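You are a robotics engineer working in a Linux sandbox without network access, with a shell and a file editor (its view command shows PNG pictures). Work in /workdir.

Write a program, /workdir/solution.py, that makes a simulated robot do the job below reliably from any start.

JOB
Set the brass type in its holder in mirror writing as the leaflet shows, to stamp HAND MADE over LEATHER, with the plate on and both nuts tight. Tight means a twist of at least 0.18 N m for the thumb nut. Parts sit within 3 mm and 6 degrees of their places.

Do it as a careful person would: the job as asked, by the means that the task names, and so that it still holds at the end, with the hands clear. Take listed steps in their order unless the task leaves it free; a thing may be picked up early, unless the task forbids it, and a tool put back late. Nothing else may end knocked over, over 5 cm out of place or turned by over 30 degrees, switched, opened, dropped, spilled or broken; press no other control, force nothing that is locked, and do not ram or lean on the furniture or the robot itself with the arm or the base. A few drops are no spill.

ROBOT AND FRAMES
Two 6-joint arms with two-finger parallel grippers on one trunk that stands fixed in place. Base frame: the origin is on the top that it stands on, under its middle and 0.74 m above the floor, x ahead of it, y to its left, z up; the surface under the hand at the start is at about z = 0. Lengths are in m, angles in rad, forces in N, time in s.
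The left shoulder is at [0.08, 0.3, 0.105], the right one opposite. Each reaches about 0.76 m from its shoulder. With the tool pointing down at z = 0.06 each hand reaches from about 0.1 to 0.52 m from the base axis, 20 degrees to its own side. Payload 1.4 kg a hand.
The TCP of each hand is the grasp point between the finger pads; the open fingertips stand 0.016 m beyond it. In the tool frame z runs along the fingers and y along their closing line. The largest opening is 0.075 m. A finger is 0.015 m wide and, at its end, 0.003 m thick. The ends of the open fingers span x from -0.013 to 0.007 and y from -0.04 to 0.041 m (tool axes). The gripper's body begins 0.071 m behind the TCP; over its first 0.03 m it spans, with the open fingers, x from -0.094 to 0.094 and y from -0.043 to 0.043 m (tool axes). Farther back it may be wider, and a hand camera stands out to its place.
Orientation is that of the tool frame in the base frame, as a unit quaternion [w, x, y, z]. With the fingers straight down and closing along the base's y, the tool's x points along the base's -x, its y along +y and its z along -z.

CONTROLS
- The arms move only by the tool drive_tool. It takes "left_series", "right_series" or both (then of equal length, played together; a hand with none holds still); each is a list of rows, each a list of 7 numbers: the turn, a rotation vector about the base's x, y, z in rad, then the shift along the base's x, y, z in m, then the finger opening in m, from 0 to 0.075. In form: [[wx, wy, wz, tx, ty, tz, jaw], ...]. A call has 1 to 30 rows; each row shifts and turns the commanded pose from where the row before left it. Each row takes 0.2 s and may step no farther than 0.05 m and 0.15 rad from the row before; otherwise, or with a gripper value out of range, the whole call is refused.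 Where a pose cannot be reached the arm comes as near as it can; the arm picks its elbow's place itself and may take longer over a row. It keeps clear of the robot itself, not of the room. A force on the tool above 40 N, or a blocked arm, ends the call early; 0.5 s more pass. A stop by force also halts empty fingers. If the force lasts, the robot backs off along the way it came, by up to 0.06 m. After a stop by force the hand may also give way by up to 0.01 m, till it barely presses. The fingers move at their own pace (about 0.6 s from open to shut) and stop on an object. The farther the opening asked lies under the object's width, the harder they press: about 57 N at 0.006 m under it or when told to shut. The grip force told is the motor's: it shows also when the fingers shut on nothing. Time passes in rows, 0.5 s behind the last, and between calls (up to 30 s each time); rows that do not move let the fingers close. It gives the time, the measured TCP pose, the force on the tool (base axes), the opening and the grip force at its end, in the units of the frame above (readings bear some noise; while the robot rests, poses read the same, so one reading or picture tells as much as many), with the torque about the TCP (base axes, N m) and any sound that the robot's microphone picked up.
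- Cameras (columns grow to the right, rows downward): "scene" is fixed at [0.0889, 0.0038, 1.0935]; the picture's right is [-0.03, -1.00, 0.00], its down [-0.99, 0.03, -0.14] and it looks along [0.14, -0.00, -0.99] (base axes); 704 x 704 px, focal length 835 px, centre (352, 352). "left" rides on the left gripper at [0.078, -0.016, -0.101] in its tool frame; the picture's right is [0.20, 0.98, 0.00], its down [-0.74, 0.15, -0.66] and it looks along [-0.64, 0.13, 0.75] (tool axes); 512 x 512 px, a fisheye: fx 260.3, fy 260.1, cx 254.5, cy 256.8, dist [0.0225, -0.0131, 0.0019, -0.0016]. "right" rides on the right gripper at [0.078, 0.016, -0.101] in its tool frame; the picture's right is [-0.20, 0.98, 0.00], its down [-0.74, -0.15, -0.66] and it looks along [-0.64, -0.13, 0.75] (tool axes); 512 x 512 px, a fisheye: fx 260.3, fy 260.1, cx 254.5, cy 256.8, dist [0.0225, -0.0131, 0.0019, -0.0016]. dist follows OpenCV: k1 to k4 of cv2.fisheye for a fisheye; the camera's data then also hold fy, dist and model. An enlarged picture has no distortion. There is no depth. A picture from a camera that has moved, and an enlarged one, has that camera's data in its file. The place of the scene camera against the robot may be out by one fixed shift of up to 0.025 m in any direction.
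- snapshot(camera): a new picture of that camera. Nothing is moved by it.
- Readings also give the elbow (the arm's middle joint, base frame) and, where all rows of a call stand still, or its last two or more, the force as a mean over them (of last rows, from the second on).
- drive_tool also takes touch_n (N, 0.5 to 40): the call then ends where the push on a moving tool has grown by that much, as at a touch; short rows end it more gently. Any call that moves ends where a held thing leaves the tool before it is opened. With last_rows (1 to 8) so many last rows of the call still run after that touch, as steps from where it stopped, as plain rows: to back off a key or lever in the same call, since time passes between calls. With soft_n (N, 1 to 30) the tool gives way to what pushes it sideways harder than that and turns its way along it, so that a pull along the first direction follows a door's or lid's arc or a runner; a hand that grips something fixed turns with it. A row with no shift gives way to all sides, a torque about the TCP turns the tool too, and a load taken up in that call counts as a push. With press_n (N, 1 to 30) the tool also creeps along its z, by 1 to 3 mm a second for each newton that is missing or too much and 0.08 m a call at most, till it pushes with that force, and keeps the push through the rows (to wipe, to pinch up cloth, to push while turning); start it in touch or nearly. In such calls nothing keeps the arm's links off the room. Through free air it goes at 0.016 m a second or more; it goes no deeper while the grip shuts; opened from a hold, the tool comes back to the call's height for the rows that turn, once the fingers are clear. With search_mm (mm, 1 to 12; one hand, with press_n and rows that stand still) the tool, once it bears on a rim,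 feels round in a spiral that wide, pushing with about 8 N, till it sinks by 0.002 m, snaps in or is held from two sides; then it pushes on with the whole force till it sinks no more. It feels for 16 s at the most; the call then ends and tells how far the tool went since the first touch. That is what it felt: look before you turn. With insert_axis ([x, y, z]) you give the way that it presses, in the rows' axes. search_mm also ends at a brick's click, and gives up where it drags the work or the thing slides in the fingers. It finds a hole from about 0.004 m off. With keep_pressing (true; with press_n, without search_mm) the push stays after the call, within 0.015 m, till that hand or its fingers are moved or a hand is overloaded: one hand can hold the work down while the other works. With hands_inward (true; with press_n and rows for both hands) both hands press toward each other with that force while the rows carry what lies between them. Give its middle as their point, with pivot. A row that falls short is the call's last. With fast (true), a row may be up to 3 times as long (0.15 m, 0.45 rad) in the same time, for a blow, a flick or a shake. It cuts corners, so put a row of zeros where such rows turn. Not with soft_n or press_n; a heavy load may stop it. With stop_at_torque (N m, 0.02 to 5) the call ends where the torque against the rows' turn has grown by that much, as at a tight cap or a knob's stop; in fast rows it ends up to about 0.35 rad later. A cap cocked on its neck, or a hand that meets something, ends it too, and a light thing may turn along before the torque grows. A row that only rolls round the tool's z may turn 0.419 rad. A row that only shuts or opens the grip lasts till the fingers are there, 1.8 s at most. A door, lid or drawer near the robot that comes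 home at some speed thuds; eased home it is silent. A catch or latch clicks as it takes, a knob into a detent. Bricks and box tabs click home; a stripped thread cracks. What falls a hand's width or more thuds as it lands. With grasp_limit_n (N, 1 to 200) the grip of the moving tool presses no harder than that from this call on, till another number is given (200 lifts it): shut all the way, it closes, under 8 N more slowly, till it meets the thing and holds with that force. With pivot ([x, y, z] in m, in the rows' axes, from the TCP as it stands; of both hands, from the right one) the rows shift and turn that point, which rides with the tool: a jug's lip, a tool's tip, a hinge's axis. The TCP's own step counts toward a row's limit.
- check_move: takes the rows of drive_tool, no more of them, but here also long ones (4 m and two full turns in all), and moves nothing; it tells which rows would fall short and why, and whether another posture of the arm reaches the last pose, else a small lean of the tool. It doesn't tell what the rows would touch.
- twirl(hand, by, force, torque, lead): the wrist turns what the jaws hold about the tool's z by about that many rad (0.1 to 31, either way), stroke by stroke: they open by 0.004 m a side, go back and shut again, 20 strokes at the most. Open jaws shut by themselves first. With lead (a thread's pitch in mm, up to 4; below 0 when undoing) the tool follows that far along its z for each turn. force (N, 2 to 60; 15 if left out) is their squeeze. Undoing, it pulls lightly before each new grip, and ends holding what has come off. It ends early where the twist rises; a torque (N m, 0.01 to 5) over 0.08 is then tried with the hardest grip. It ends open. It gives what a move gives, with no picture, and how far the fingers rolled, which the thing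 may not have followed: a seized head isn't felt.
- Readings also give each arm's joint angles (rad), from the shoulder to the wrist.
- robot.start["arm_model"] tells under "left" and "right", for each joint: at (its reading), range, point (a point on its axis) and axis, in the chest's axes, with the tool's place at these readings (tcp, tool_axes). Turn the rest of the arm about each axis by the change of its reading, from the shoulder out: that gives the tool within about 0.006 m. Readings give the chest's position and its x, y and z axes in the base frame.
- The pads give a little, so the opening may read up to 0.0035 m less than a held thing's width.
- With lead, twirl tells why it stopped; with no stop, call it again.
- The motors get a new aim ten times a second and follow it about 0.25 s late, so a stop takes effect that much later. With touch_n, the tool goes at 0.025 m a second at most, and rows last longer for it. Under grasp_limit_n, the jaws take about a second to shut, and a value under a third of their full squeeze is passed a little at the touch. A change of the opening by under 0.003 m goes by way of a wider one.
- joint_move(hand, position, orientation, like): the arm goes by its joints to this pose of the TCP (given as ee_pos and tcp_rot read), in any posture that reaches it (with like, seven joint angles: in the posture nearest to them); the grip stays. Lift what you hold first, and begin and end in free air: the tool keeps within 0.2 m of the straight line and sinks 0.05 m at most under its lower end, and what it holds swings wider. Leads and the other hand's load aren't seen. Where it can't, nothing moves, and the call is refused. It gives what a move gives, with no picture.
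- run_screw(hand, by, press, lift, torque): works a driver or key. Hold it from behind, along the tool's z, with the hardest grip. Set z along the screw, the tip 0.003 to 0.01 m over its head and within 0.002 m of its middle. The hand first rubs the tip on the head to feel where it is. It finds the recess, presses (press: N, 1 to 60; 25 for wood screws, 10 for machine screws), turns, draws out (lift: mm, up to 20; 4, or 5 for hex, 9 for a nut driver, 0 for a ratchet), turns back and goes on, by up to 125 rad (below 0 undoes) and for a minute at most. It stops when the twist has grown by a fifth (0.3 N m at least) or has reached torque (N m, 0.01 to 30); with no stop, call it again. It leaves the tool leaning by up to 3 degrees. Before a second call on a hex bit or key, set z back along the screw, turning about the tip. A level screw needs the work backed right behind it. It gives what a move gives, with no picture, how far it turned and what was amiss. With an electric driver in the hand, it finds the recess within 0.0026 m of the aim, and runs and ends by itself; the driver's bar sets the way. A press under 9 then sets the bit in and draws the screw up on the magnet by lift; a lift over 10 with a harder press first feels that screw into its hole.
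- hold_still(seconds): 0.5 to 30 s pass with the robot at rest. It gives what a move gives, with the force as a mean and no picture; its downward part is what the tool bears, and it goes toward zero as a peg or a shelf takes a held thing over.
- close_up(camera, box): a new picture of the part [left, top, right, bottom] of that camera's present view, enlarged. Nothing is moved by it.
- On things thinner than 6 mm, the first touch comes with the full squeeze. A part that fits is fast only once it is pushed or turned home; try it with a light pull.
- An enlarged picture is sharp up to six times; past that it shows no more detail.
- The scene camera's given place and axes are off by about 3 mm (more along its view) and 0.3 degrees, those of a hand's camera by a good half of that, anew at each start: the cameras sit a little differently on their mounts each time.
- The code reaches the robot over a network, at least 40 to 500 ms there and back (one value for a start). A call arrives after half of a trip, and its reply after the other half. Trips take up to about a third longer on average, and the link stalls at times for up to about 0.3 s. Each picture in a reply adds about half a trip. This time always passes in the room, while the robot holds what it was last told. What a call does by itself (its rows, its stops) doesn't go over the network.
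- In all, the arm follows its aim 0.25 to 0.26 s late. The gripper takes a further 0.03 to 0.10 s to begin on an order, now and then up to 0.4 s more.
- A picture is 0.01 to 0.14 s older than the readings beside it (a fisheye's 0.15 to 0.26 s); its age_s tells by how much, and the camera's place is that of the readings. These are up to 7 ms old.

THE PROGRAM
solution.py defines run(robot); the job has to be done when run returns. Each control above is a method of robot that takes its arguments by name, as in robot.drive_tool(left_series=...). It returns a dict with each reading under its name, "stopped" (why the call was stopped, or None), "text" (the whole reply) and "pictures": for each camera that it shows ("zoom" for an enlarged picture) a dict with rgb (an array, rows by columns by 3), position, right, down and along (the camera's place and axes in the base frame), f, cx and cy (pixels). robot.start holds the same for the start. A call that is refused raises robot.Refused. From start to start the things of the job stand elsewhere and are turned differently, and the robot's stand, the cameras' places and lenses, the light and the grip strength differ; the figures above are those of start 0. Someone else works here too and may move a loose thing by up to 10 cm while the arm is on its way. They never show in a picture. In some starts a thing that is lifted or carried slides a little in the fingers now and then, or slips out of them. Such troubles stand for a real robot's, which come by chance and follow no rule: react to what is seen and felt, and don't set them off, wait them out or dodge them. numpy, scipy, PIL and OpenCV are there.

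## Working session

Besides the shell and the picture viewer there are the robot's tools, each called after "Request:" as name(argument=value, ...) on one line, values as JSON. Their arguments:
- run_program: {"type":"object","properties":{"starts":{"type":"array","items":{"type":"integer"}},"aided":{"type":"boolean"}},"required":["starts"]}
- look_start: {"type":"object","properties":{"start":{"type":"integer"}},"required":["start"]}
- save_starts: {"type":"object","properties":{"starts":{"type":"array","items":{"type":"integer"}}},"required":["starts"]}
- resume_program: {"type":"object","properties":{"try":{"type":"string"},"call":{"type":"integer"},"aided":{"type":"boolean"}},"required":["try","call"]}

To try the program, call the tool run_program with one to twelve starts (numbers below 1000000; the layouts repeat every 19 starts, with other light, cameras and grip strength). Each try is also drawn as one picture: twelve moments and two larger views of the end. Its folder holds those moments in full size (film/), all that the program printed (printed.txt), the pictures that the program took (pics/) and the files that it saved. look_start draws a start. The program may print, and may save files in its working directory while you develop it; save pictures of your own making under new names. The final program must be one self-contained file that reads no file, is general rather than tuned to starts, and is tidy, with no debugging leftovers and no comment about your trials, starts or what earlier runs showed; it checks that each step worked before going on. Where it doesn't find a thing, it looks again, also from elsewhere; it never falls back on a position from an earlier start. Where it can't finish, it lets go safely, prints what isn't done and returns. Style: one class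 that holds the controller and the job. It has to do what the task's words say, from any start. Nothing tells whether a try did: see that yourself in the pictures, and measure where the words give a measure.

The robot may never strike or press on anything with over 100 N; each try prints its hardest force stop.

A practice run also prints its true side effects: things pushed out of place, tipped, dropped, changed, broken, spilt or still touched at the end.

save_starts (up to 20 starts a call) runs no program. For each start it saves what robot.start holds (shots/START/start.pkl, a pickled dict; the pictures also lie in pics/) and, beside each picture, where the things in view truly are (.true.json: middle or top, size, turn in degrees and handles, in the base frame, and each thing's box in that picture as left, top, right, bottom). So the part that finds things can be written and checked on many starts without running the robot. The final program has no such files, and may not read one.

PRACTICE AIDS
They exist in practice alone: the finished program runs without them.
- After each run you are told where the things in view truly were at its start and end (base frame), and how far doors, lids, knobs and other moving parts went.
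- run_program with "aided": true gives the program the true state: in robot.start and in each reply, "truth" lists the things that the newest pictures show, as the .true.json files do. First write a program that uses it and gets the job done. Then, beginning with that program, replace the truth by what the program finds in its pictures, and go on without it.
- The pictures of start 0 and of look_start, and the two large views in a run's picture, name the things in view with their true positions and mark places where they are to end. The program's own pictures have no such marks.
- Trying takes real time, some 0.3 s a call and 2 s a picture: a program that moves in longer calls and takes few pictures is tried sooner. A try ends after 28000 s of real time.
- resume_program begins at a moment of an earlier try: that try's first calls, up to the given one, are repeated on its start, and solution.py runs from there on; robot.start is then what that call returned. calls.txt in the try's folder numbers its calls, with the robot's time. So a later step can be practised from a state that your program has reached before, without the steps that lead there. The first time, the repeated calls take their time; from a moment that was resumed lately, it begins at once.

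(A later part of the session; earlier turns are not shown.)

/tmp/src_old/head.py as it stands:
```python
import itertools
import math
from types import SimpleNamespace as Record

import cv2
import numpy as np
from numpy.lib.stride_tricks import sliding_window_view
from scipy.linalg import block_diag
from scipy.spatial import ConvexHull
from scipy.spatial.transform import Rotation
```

```bash
cd /workdir; grep -vE " (same|travel|holder share|held near|above|width|cal |over|held letter|down off|held share|relocate)" runs/022_start5/log.txt | cut -c1-150 | sed 's/ tool pitch/ p/' | head -150
```

```text
12 5/30 plate 0.99 [ 0.45  -0.032  0.025]
12 5/37 holder [0.97, 0.97, 0.97, 0.33, 0.35, 0.37, 0.36, 0.37]
12 5/37 holder votes -2.97 of 8
12 5/55 survey [] [('H', [0.288, -0.342, 0.025]), ('piece', [0.221, -0.2, 0.009]), ('E', [0.239, -0.242, 0.012]), ('L', [0.282, -0.247, 0.025]), ('D',
25 75/141 calibrated [1 1 1 1 1 1 1 1 1 1 1 1] [ 15.   9.   8. -23. -50. -10.  17.  -2.  -2.  13.  16.  -3.   4. -20.   1.  -0.   1.   1.  -0.   0.   
25 75/141 holder votes 2.37 of 6
40 136/218 calibrated [1 1 1 1 1 1 1 1 1 1 1 1] [  8.  10. -15. -16. -28.   9.   7.   2.   3.   8.  12.  -5.  -9. -11.   6.  -1.  -0.   1.   1.  -1.  
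40 136/219 holder votes 4.23 of 6
40 136/219 take A right moves 1 cost 0.48 [0.38  0.097 0.025] p 21 side 0 head -145
46 150/236 seat (0.019, -0.017) pitch 20 side 0 head -90
50 159/253 eased [-1.7 -0.2  0.6  0.   0.5 -0. ]
53 162/259 seated A share 0.91 [ 0.1  -0.05  0.01 -0.38  0.31 -0.29] 0.97 A 0.97
53 162/259 take E right moves 1 cost 0.39 [ 0.38  -0.113  0.025] p 21 side -0 head -86
59 172/274 seat (-0.038, -0.017) pitch 22 side 0 head -90
63 180/289 eased [-0.9 -0.6  0.4 -0.3 -0.1  0.3]
66 184/296 seated E share 0.92 [ 0.27 -0.22  0.01 -0.23  0.44  0.02] 0.95 E 0.95
66 184/296 take D right moves 1 cost 0.39 [0.261 0.041 0.025] p 21 side 0 head -59
72 193/311 seat (0.019, 0.017) pitch 20 side 0 head -90
76 203/327 eased [-0.7  0.2  1.3 -0.1  0.1 -0.2]
79 206/334 seated D share 0.94 [ 0.24 -0.33  0.01  0.02  0.82 -0.03] 0.78 D 0.78
79 206/335 take * right moves 1 cost 0.44 [0.202 0.195 0.013] p 29 side 0 head -91
82 213/344 home in [-2.7  0.4 -1.   0.  -0.3 -0.1]
86 218/352 seat (-0.076, -0.017) pitch 28 side 0 head -90
90 227/368 eased [-2.  -0.6  0.9 -0.   0.1  0.1]
93 230/374 seated * share 0.90 [-0.16 -0.3   0.01 -0.16  0.52  0.  ] 0.81 * 0.81
93 230/374 take * right moves 1 cost 0.47 [0.194 0.136 0.012] p 21 side -0 head -87
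99 239/387 seat (0.076, -0.017) pitch 21 side 0 head -180
103 250/407 eased [-0.6 -1.1  1.6  0.   0.1  0.3]
106 253/412 seated * share 0.92 [-0.08  0.35  0.02  0.53  0.4   0.44] 0.98 * 0.98
106 253/412 take H right moves 1 cost 0.44 [ 0.288 -0.342  0.025] p 14 side 0 head 173
112 263/428 seat (0.076, 0.017) pitch 14 side -1 head -90
116 274/447 eased [-3.1  1.2  1.1  0.4  0.2  0.2]
119 277/453 seated H share 0.90 [-0.07  0.31  0.01 -0.04  0.97  0.14] 0.92 H 0.93
119 277/454 take R right moves 1 cost 0.59 [0.227 0.003 0.012] p 21 side 1 head -72
125 287/467 seat (-0.056999999999999995, -0.017) pitch 20 side 0 head -90
129 295/484 eased [-1.5  0.8  0.4  0.2  0.2  0.1]
132 298/490 seated R share 0.96 [-0.11 -0.06  0.01 -0.24  1.03  0.04] 0.95 R 0.95
132 298/490 take L right moves 1 cost 0.75 [ 0.282 -0.247  0.025] p -0 side -1 head -52
138 309/505 seat (0.056999999999999995, -0.017) pitch 0 side 0 head -90
142 318/521 eased [-1.7  0.6  0.9  0.2  0.3  0.1]
145 321/527 seated L share 0.87 [-0.05  0.19  0.01 -0.27  0.66 -0.18] 0.79 L 0.79
145 321/527 take E right moves 1 cost 0.79 [ 0.454 -0.328  0.025] p 14 side -0 head -82
148 328/536 home in [-2.6 -0.4 -2.1  0.5  0.2 -0.4]
151 333/542 slip right joints allow a turn about the tool's z of: [4.014, -0.175] [ 0.456 -0.331  0.083]
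151 333/542 TROUBLE a part slipped out of the fingers
152 334/543 stopped stopped in row 1 (right hand): the held thing left the tool; the commanded pose is now the measured one [0.6, -0.6, -0.5]
164 341/571 plate 0.99 [ 0.45  -0.032  0.025]
164 341/591 holder [0.82, 0.95, 0.82, 0.95, 0.45, 0.45, 0.32, 0.32, 0.35, 0.35, 0.33, 0.31, 0.31, 0.27, 0.27, 0.28]
164 341/605 survey [] [('piece', [0.221, -0.2, 0.009]), ('E', [0.239, -0.242, 0.012]), ('H', [0.489, -0.361, 0.025]), ('B', [0.35, -0.36, 0.025]), ('p
164 341/606 take A left moves 1 cost 0.92 [0.414 0.299 0.025] p 21 side 1 head -142
170 387/644 seat (-0.038, 0.017) pitch 20 side -1 head 90
174 399/665 eased [0.2 1.4 0.6 0.5 0.  0.3]
177 402/673 seated A share 0.93 [-0.12 -0.4   0.    0.09 -0.81 -0.19] 0.93 A 0.93
177 402/673 take N left moves 1 cost 0.55 [0.434 0.201 0.025] p 21 side 0 head 117
183 412/689 seat (0.038, 0.017) pitch 18 side -0 head 90
187 422/708 eased [ 0.4 -0.6  1.3 -0.2  0.   0.3]
190 425/716 seated N share 0.92 [ 0.08 -0.47  0.02 -0.32 -0.88 -0.49] 0.88 N 0.88
190 425/716 take D left moves 1 cost 1.26 [0.5   0.235 0.013] p 7 side -0 head 59
192 430/723 take piece left moves 2 cost 2.68 [0.491 0.229 0.02 ] p 37 side -0 head -121
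194 438/734 take D left moves 1 cost 1.29 [0.495 0.234 0.025] p 7 side -0 head 58
201 453/756 stage 0 [0.324 0.168 0.024] tip 0 pitch 5 side 0 head 120
205 462/770 set down at [-0.9 -1.  -2.9 -0.3 -0.  -0.1]
208 465/777 take D left moves 1 cost 0.50 [0.324 0.167 0.025] p 29 side -0 head 121
214 474/791 seat (-0.056999999999999995, 0.017) pitch 28 side -0 head 90
218 483/808 eased [ 2.1  0.3  3.9  0.3 -0.4  0. ]
221 486/814 seated D share 0.94 [ 0.33 -0.16  0.03 -0.48 -1.58  0.06] 0.92 D 0.92
223 495/822 take H right moves 1 cost 1.31 [ 0.489 -0.361  0.025] p 21 side 0 head 83
226 503/833 home in [-1.5 -0.9 -2.5 -0.7  0.1  0.2]
230 508/842 stage 0 [ 0.425 -0.231  0.024] tip 0 pitch 18 side -1 head -179
231 513/848 slip right joints allow a turn about the tool's z of: [1.571, -2.618] | stopped in row 14 (right hand): the held thing left the tool; the 
231 513/848 TROUBLE a part slipped out of the fingers
243 518/877 plate 0.99 [ 0.45  -0.032  0.025]
243 518/901 holder [0.76, 0.94, 0.46, 0.54, 0.42, 0.5, 0.42, 0.43, 0.35, 0.37, 0.37, 0.42, 0.33, 0.3, 0.36, 0.35]
243 518/920 survey [] [('piece', [0.221, -0.2, 0.009]), ('E', [0.239, -0.242, 0.012]), ('B', [0.35, -0.36, 0.025]), ('piece', [0.472, -0.318, 0.02]), 
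243 518/920 take T right moves 1 cost 2.11 [ 0.512 -0.059  0.013] p 21 side 0 head -108
250 568/962 seat (0.0, -0.017) pitch 20 side -0 head -90
254 577/980 eased [-2.  -0.4  0.8  0.1  0.2  0.2]
257 580/986 seated T share 0.90 [-0.03 -0.15  0.01 -0.28  0.19 -0.26] 0.95 T 0.95
257 580/987 take E right moves 2 cost 2.24 [ 0.239 -0.242  0.012] p 7 side 0 head -167
263 593/1005 stage 0 [ 0.195 -0.102  0.012] tip 0 pitch 7 side -0 head 150
267 600/1019 set down at [ 0.2 -0.2  0.2 -0.2  0.  -0.3]
270 604/1024 take E right moves 1 cost 0.71 [ 0.194 -0.102  0.013] p 14 side 0 head -30
277 618/1043 seat (-0.076, 0.017) pitch 13 side -0 head -90
281 628/1063 eased [-1.2  0.5  0.2 -0.1  0.   0. ]
284 632/1070 seated E share 0.94 [ 0.39  0.04  0.01 -0.21 -0.04 -0.07] 0.79 E 0.79
284 632/1071 take M right moves 2 cost 2.23 [ 0.519 -0.113  0.013] p 21 side 0 head -172
287 641/1082 home in [-1.7  0.8 -2.4 -0.  -0.2 -0.2]
291 646/1090 stage 0 [ 0.194 -0.032  0.012] tip 0 pitch 20 side -0 head -60
295 656/1106 set down at [-0.2 -0.3 -0.2  0.1  0.3  0.1]
298 660/1111 take M right moves 1 cost 0.57 [ 0.195 -0.034  0.013] p 29 side -0 head -150
304 671/1126 seat (-0.019, 0.017) pitch 28 side -0 head -90
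308 682/1146 eased [-3.   0.2  2.3 -0.1  0.2  0.3]
311 685/1153 seated M share 0.87 [ 0.15  0.3   0.   -0.26  0.2   0.01] 0.96 M 0.96
311 685/1157 take piece right moves 3 cost 4.65 [ 0.221 -0.2    0.009] p -0 side 0 head -152
317 703/1183 stage 2 [ 0.195 -0.102  0.009] tip 0 pitch 7 side -0 head -90
321 712/1198 set down at [ 0.4  1.   0.2 -0.1  0.3 -0. ]
324 715/1204 take A right moves 2 cost 2.85 [ 0.194 -0.107  0.01 ] p 44 side 2 head -97
330 725/1219 stage 0 [ 0.285 -0.232  0.027] tip 17 pitch -33 side 0 head 60
335 740/1245 set down at [ 1.1  1.1  0.7 -0.3  0.1 -0.4]
338 743/1251 take A right moves 1 cost 0.63 [ 0.286 -0.235  0.025] p 21 side -1 head 148
344 754/1269 seat (0.056999999999999995, 0.017) pitch 21 side -0 head -90
348 766/1291 eased [-2.8  0.7  1.8  0.3  0.8  0.2]
351 770/1298 seated A share 0.94 [-0.    0.24  0.   -0.45  0.69 -0.33] 0.97 A 0.97
351 770/1301 take piece right moves 3 cost 4.76 [ 0.428 -0.257  0.021] p 7 side 1 head 151
353 778/1319 take piece right moves 3 cost 4.64 [ 0.472 -0.318  0.02 ] p 14 side -0 head -159
359 800/1348 TROUBLE there is no place for a piece as it is held
360 802/1351 slip right joints allow a turn about the tool's z of: [2.618, -1.571] [ 0.476 -0.32   0.108]
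360 802/1351 TROUBLE a part slipped out of the fingers
361 803/1352 stopped stopped in row 1 (right hand): the held thing left the tool; the commanded pose is now the measured one [-0.2, -0.8, 0.2]
361 803/1352 TROUBLE the hand did not get where it was sent
373 808/1384 plate 0.99 [ 0.45  -0.032  0.025]
373 808/1417 holder [0.72, 0.92, 0.48, 0.53, 0.44, 0.48, 0.42, 0.45, 0.45, 0.43, 0.35, 0.38, 0.35, 0.39, 0.29, 0.27]
373 808/1436 survey [] [('B', [0.35, -0.361, 0.025]), ('piece', [0.49, -0.357, 0.021]), ('piece', [0.428, -0.257, 0.021]), ('F', [0.35, -0.264, 0.025]
373 808/1438 take piece right moves 3 cost 5.73 [ 0.49  -0.357  0.021] p 7 side -0 head 122
379 858/1484 TROUBLE there is no place for a piece as it is held
396 872/1525 plate 0.99 [ 0.45  -0.032  0.025]
396 872/1553 holder [0.73, 0.92, 0.48, 0.52, 0.42, 0.47, 0.43, 0.45, 0.45, 0.42, 0.35, 0.37, 0.35, 0.38, 0.28, 0.28]
396 872/1570 survey [] [('B', [0.35, -0.361, 0.025]), ('piece', [0.489, -0.358, 0.021]), ('piece', [0.428, -0.257, 0.021]), ('F', [0.35, -0.264, 0.025
396 872/1572 take piece right moves 3 cost 5.91 [ 0.489 -0.358  0.021] p 7 side 0 head 120
399 917/1607 home in [-0.6 -1.3 -3.3 -0.4 -0.2  0.1]
403 922/1616 TROUBLE there is no place for a piece as it is held
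420 936/1655 plate 0.99 [ 0.45  -0.032  0.025]
420 936/1686 holder [0.73, 0.92, 0.48, 0.53, 0.43, 0.48, 0.43, 0.45, 0.45, 0.42, 0.36, 0.37, 0.35, 0.38, 0.28, 0.28]
420 936/1701 survey [] [('piece', [0.493, -0.363, 0.021]), ('B', [0.35, -0.36, 0.025]), ('piece', [0.428, -0.257, 0.021]), ('F', [0.35, -0.264, 0.025]
420 936/1702 take piece right moves 3 cost 6.34 [ 0.493 -0.363  0.021] p 7 side -0 head 120
426 985/1744 TROUBLE there is no place for a piece as it is held
```

```bash
cd /workdir && wc -l src/*.py && cat src/head.py src/a_geom.py src/b_parts.py
```

```text
   220 src/a_geom.py
    84 src/b_parts.py
   206 src/c_vision.py
   100 src/d_arm.py
   265 src/e_find.py
   152 src/f_hand.py
   207 src/g_motion.py
   387 src/h_look.py
    12 src/head.py
   127 src/i_plan.py
   293 src/j_job.py
  2053 total
import itertools
import math
from types import SimpleNamespace as Record

import cv2
import numpy as np
from scipy.linalg import block_diag
from scipy.optimize import linprog
from scipy.spatial import ConvexHull
from scipy.spatial.transform import Rotation


# ---------------------------------------------------------------- frames and solids

UP = np.array([0.0, 0.0, 1.0])
DOWN = np.diag([-1.0, 1.0, -1.0])       # the tool with its fingers straight down


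def changed(record, **fields):
    return Record(**{**vars(record), **fields})


def turn(vector):
    return cv2.Rodrigues(np.asarray(vector, float))[0]


def turn_of(R):
    return Rotation.from_matrix(R).as_rotvec()


def rx(a):
    c, s = math.cos(a), math.sin(a)
    return np.array([[1, 0, 0], [0, c, -s], [0, s, c]])


def ry(a):
    c, s = math.cos(a), math.sin(a)
    return np.array([[c, 0, s], [0, 1, 0], [-s, 0, c]])


def rz(a):
    c, s = math.cos(a), math.sin(a)
    return np.array([[c, -s, 0], [s, c, 0], [0, 0, 1]])


def pose(R=np.eye(3), p=(0, 0, 0)):
    T = np.eye(4)
    T[:3, :3], T[:3, 3] = R, p
    return T


def shift(x=0.0, y=0.0, z=0.0):
    return pose(p=(x, y, z))


def inv(T):
    return pose(T[:3, :3].T, -T[:3, :3].T @ T[:3, 3])


def apply(T, points):
    return np.asarray(points) @ T[:3, :3].T + T[:3, 3]


def twist(x):
    """The pose for a small shift and turn, six numbers."""
    return pose(turn(x[3:]), x[:3])


def twist_of(T):
    return np.r_[T[:3, 3], turn_of(T[:3, :3])]


def adjoint(T):
    """Carries a twist given in the frame T out into the frame that T is given in."""
    R, A = T[:3, :3], np.zeros((6, 6))
    A[:3, :3] = A[3:, 3:] = R
    A[:3, 3:] = np.cross(T[:3, 3], R.T).T
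    return A


def spread(metres, degrees):
    """The covariance of a twist from its standard deviations."""
    return np.diag(np.r_[np.broadcast_to(metres, 3), np.radians(np.broadcast_to(degrees, 3))] ** 2)


def unit(v):
    return v / (np.linalg.norm(v, axis=-1, keepdims=True) + 1e-12)


def apart(A, B):
    return float(np.linalg.norm(A[:3, 3] - B[:3, 3]))


def angle(a, b):
    return math.acos(np.clip(np.dot(a, b), -1, 1))


def swing(a, b):
    """The least turn that takes the direction a to b."""
    return turn(unit(np.cross(a, b)) * angle(a, b))


def hull(corners):
    """A convex solid, as the rows (normal, offset) of its faces."""
    return np.unique(ConvexHull(np.asarray(corners, float)).equations.round(7), axis=0)


def box_corners(x, y, z):
    return np.array(list(itertools.product(x, y, z)), float)


def box(x, y, z):
    return np.c_[np.r_[-np.eye(3), np.eye(3)], [x[0], y[0], z[0], -x[1], -y[1], -z[1]]]


def ring(radius, n=24, centre=(0, 0)):
    a = np.arange(n) * 2 * np.pi / n
    return np.c_[radius * np.cos(a), radius * np.sin(a)] + centre


def rectangle(half, centre=(0, 0)):
    return np.array([(-1, -1), (1, -1), (1, 1), (-1, 1)]) * half + centre


def at_height(outline, z):
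    return np.c_[outline, np.full(len(outline), z)]


def cylinder(radius, z, centre=(0, 0)):
    return hull(np.vstack([at_height(ring(radius * 1.04, 8, centre), h) for h in z]))


def placed(T, solids, grow=0.0):
    """The solids, given in the frame T, in the outer frame."""
    back = inv(T)
    return [s @ back - [0, 0, 0, grow] for s in solids]


def distance(solids, points):
    """How far each point is from the nearest solid (below zero inside one)."""
    least = np.full(np.shape(points)[:-1], np.inf)
    for s in solids:
        least = np.minimum(least, (points @ s[:, :3].T + s[:, 3]).max(-1))
    return least


def stacked(solids):
    """Many solids in one array, for gaps."""
    faces = max(map(len, solids))
    return np.array([np.resize(s, (faces, 4)) for s in solids], np.float32).transpose(1, 0, 2).copy()


def gaps(stack, points):
    """Like distance, for a stack of solids."""
    return (stack @ np.c_[points, np.ones(len(points))].T.astype(np.float32)).max(0).min(0)


def hidden(solids, points, eye):
    """Which points have one of the solids between them and the eye."""
    out = np.zeros(len(points), bool)
    for s in solids:
        a = points @ s[:, :3].T + s[:, 3]
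        b = s[:, :3] @ eye + s[:, 3] - a
        t = -a / np.where(abs(b) < 1e-12, 1e-12, b)
        out |= np.where(b < 0, t, 0).max(1) < np.where(b >= 0, t, 1).min(1)
    return out


def loop(outline, z):
    return at_height(np.r_[outline, outline[:1]], z)


def sides(half, z, centre=(0, 0)):
    """The four sides of a rectangle, without its corners."""
    corners = loop(rectangle(half, centre), z)
    return [np.array([a, b]) + unit(np.array([b - a, a - b])) * 0.0008 for a, b in zip(corners, corners[1:])]


def edge_points(lines, step):
    """Points along the lines, with their directions and the number of the line that each is on."""
    points, along, owner = [], [], []
    for k, line in enumerate(lines):
        steps = np.diff(line, axis=0)
        ends = np.cumsum(np.linalg.norm(steps, axis=1))
        n = max(1, round(ends[-1] / step))
        s = (np.arange(n) + 0.5) / n * ends[-1]
        i = np.searchsorted(ends, s)
        along.append(unit(steps[i]))
        points.append(line[i + 1] - along[-1] * (ends[i] - s)[:, None])
        owner.append(np.full(n, k))
    return np.vstack(points), np.vstack(along), np.concatenate(owner)


def model(solids, step, sharp, blocks=(), radius=0.0, rods=(), sunk=(), openings=(), drawn=()):
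    """The edges of a part.

    Blocks have edges rounded by the radius, rods (an axis and a radius) show their two outlines,
    sunk edges show only through one of the openings at z = 0, and drawn ones only from well above.
    """
    rounded, middles = [], []
    for corners in (box_corners(*block) for block in blocks):
        for a, b in itertools.combinations(corners, 2):
            if (a != b).sum() == 1:
                rounded.append(np.array([a, b]) + unit(np.array([b - a, a - b])) * 0.001)
                middles.append(corners.mean(0))
    axes, radii = [axis for axis, _ in rods for _ in "+-"], [s * r for _, r in rods for s in (1, -1)]
    points, along, owner = edge_points([*rounded, *axes, *sharp, *sunk, *drawn], step)
    kind = np.searchsorted(np.cumsum([len(rounded), len(axes), len(sharp), len(sunk)]), owner, "right")
    bulge, k = np.zeros_like(points), kind == 0
    bulge[k] = radius * unit(np.sign(points[k] - np.reshape(middles, (-1, 3))[owner[k]]) * (along[k] == 0))
    aside = np.zeros((len(points), 1))
    aside[kind == 1, 0] = np.array(radii)[owner[kind == 1] - len(rounded)]
    shafts = [hull(np.r_[at_height(o, -1.0), at_height(o, 1.0)]) for o in openings]
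    nearest = np.argmin([distance([s], points) for s in shafts], axis=0) if shafts else 0
    return Record(points=points - (math.sqrt(2) - 1) * bulge, along=along, bulge=bulge, aside=aside, solids=solids,
                  cores=placed(np.eye(4), solids, -0.0004), shafts=shafts, shaft_of=np.where(kind == 3, nearest, -1),
                  drawn=kind == 4)


PER_POINT = ("points", "along", "bulge", "aside", "shaft_of", "drawn")


def without_edges(shape, unwanted):
    return changed(shape, **{name: getattr(shape, name)[~unwanted(shape.points)] for name in PER_POINT})


def with_edges(shape, lines, step, solids):
    """The shape with more sharp edges, and with more solids that hide some of them."""
    more = model(solids, step, lines) if lines else None
    names = PER_POINT if more else ()
    return changed(shape, cores=shape.cores + placed(np.eye(4), solids, -0.0004),
                   **{name: np.concatenate([getattr(shape, name), getattr(more, name)]) for name in names})
# ---------------------------------------------------------------- the parts

# The raised letters as seen from above, as outlines in tenths of a millimetre.
GLYPHS = {
    "A": ["-9 62 9 62 62 -62 36 -62 22 -28 -22 -28 -36 -62 -62 -62", "0 20 11 -5 -11 -5"],
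    "B": ["44 62 0 62 -19 57 -30 45 -34 29 -30 15 -21 4 -36 -5 -44 -25 -39 -44 -24 -58 -5 -62 44 -62",
          "20 39 3 39 -7 33 -7 21 3 13 20 13", "20 -10 -5 -10 -16 -18 -16 -31 -5 -38 20 -38"],
    "D": ["57 62 8 62 -20 56 -40 41 -52 21 -56 0 -52 -21 -40 -41 -20 -56 8 -62 57 -62",
          "33 39 5 39 -15 32 -27 16 -31 0 -27 -16 -15 -32 5 -39 33 -39"],
    "E": ["38 62 -38 62 -38 39 14 39 14 12 -35 12 -35 -11 14 -11 14 -39 -38 -39 -38 -62 38 -62"],
    "F": ["35 62 -35 62 -35 39 10 39 10 14 -35 14 -35 -9 10 -9 10 -62 35 -62"],
    "H": ["53 62 28 62 28 12 -28 12 -28 62 -53 62 -53 -62 -28 -62 -28 -11 28 -11 28 -62 53 -62"],
    "K": ["56 62 31 62 31 16 -11 62 -43 62 10 5 -56 -62 -19 -62 31 -8 31 -62 56 -62"],
    "L": ["38 62 13 62 13 -39 -38 -39 -38 -62 38 -62"],
    "M": ["60 62 35 62 0 18 -35 62 -60 62 -60 -62 -35 -62 -35 24 0 -19 35 24 35 -62 60 -62"],
    "N": ["57 62 36 62 -32 -20 -32 62 -57 62 -57 -62 -36 -62 32 20 32 -62 57 -62"],
    "R": ["49 62 10 62 -11 57 -23 43 -26 26 -21 8 -10 -3 -25 -21 -50 -62 -21 -62 0 -28 12 -15 24 -12 24 -62 49 -62",
          "24 39 8 38 -1 31 -1 20 8 12 24 11"],
    "T": ["53 62 -53 62 -53 39 -12 39 -12 -62 12 -62 12 39 53 39"],
    "*": ["0 63 -46 0 0 -63 46 0"]}
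OUTLINES = {letter: [np.array(o.split(), float).reshape(-1, 2) * 0.965e-4 for o in outlines]
            for letter, outlines in GLYPHS.items()}

# A piece of type: the origin is in its middle, z points to its face and y to the letter's head.
PIECE_BOTTOM, PIECE_FLANGE, PIECE_SHOULDER, PIECE_FACE = -0.0125, -0.0048, 0.01124, 0.0128
PIECE_BLOCKS = [((-0.00775, 0.00775), (-0.0097, 0.0097), (PIECE_BOTTOM, PIECE_FLANGE)),
                ((-0.0078, 0.0078), (-0.0078, 0.0078), (PIECE_FLANGE, PIECE_SHOULDER))]
PIECE_CORNERS = np.vstack([box_corners(*block) for block in PIECE_BLOCKS])
PIECES = {letter: without_edges(model([box(*block) for block in PIECE_BLOCKS], 0.001, [], PIECE_BLOCKS, 0.00062,
                                      drawn=sides((0.0071, 0.0071), PIECE_SHOULDER) + [loop(o, PIECE_FACE) for o in outlines]),
                                lambda p: (abs(p[:, 2] - PIECE_FLANGE) < 0.0005) & (abs(p[:, 1]) < 0.007) & (abs(p[:, 0]) > 0.007))
          for letter, outlines in {**OUTLINES, None: []}.items()}

# The holder: the origin is in the middle of its top, x runs along it and y toward the row with the gap.
SPARES = "BFK"      # the leaflet says that these are left over
ROWS = {0.017: "HAND MADE"[::-1], -0.017: "*LEATHER*"[::-1]}
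POCKETS = {(0.019 * (k - 4), y): letter for y, row in ROWS.items() for k, letter in enumerate(row) if letter != " "}
POCKET_HALF, POCKET_DEPTH = (0.0085, 0.0105), 0.008
STUDS, STUD_HEIGHT = [(-0.122, 0.0), (0.122, 0.0)], 0.013
HOLDER_HALF, HOLDER_THICKNESS = (0.14, 0.033), 0.017
HOLDER = model([box((-0.14, 0.14), (-0.033, 0.033), (-HOLDER_THICKNESS, 0))]
               + [cylinder(0.003, (0, STUD_HEIGHT - 0.001), c) for c in STUDS], 0.003,
               sides(HOLDER_HALF, 0) + sides(HOLDER_HALF, -HOLDER_THICKNESS)
               + [side for c in POCKETS for side in sides(POCKET_HALF, 0, c)]
               + [loop(ring(0.002, centre=c), STUD_HEIGHT) for c in STUDS],
               rods=[(at_height([c, c], (0.001, 0.011)), 0.003) for c in STUDS],
               sunk=[side for c in POCKETS for side in sides(POCKET_HALF, -POCKET_DEPTH, c)],
               openings=[rectangle(POCKET_HALF, c) for c in POCKETS])

MIDDLE_POCKET = model([], 0.001, sides(POCKET_HALF, 0, (0, -0.017))[::2])      # the row opposite has its gap here

# The plate: the origin is in the middle of its top.
PLATE_HALF, PLATE_THICKNESS, WINDOW_HALF = (0.138, 0.0292), 0.004, (0.0855, 0.00915)
PLATE_BARS = [rectangle((0.138, 0.00785))] + [r for s in (1, -1) for r in (rectangle((0.02625, 0.0292), (s * 0.11175, 0)),
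                                                                           rectangle((0.138, 0.0015), (0, s * 0.0277)))]
PLATE_OUTLINES = [rectangle(PLATE_HALF)] + [rectangle(WINDOW_HALF, (0, y)) for y in ROWS] \
    + [ring(0.0038, centre=c) for c in STUDS]
PLATE = model([hull(np.r_[at_height(bar, 0), at_height(bar, -PLATE_THICKNESS)]) for bar in PLATE_BARS], 0.003,
              [loop(o, z) for o in PLATE_OUTLINES for z in (0, -PLATE_THICKNESS)])

# A thumb nut: the origin is in its middle.
NUT_RADIUS, NUT_HALF = 0.01275, 0.0051
NUT_RIMS = [(NUT_RADIUS, 0.00425), (0.0119, NUT_HALF), (0.00395, NUT_HALF)]
NUT_CORNERS = np.vstack([at_height(ring(r), s * z) for r, z in NUT_RIMS[:2] for s in (1, -1)])
NUT = model([hull(NUT_CORNERS)], 0.0011, [loop(ring(r, 48), s * z) for r, z in NUT_RIMS for s in (1, -1)],
            rods=[(at_height([(0, 0)] * 2, (-0.004, 0.004)), NUT_RADIUS)])

# The slab that the work lies on: the origin is in the middle of its top, x runs along it.
SLAB_HALF, SLAB_TOP = (0.349, 0.1243), 0.012
SLAB = model([box((-0.35, 0.35), (-0.125, 0.125), (-SLAB_TOP, 0))], 0.008, sides(SLAB_HALF, 0))
BARS = [box((x - 0.004, x + 0.004), (0.035, 0.115), (0, 0.011)) for x in (-0.1, 0.1)]     # the plate starts on these
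PLATE_ON_BARS = 0.027

# The leaflet's board: the origin is in the middle of its foot, x runs along the foot and y points behind it.
LEAFLET_LEAN = pose(rx(np.radians(-28)))
LEAFLET_CORNERS = apply(LEAFLET_LEAN, box_corners((-0.21, 0.21), (0.001,), (0, 0.305)))
LEAFLET = model([hull(np.r_[LEAFLET_CORNERS, box_corners((-0.21, 0.21), (0.29,), (0,))])], 0.008,
                [apply(LEAFLET_LEAN @ pose(rx(np.pi / 2)), side)
                 for half, middle in (((0.21, 0.1525), 0.1525), ((0.19, 0.044), 0.076), ((0.19, 0.045), 0.207))
                 for side in sides(half, 0, (0, middle))])

# The ways in which the small parts can lie at rest.
PIECE_RESTS = [np.eye(3), ry(np.pi / 2), rx(np.radians(97)), rx(np.pi)]
NUT_RESTS = [np.eye(3), rx(np.pi / 2)]
```

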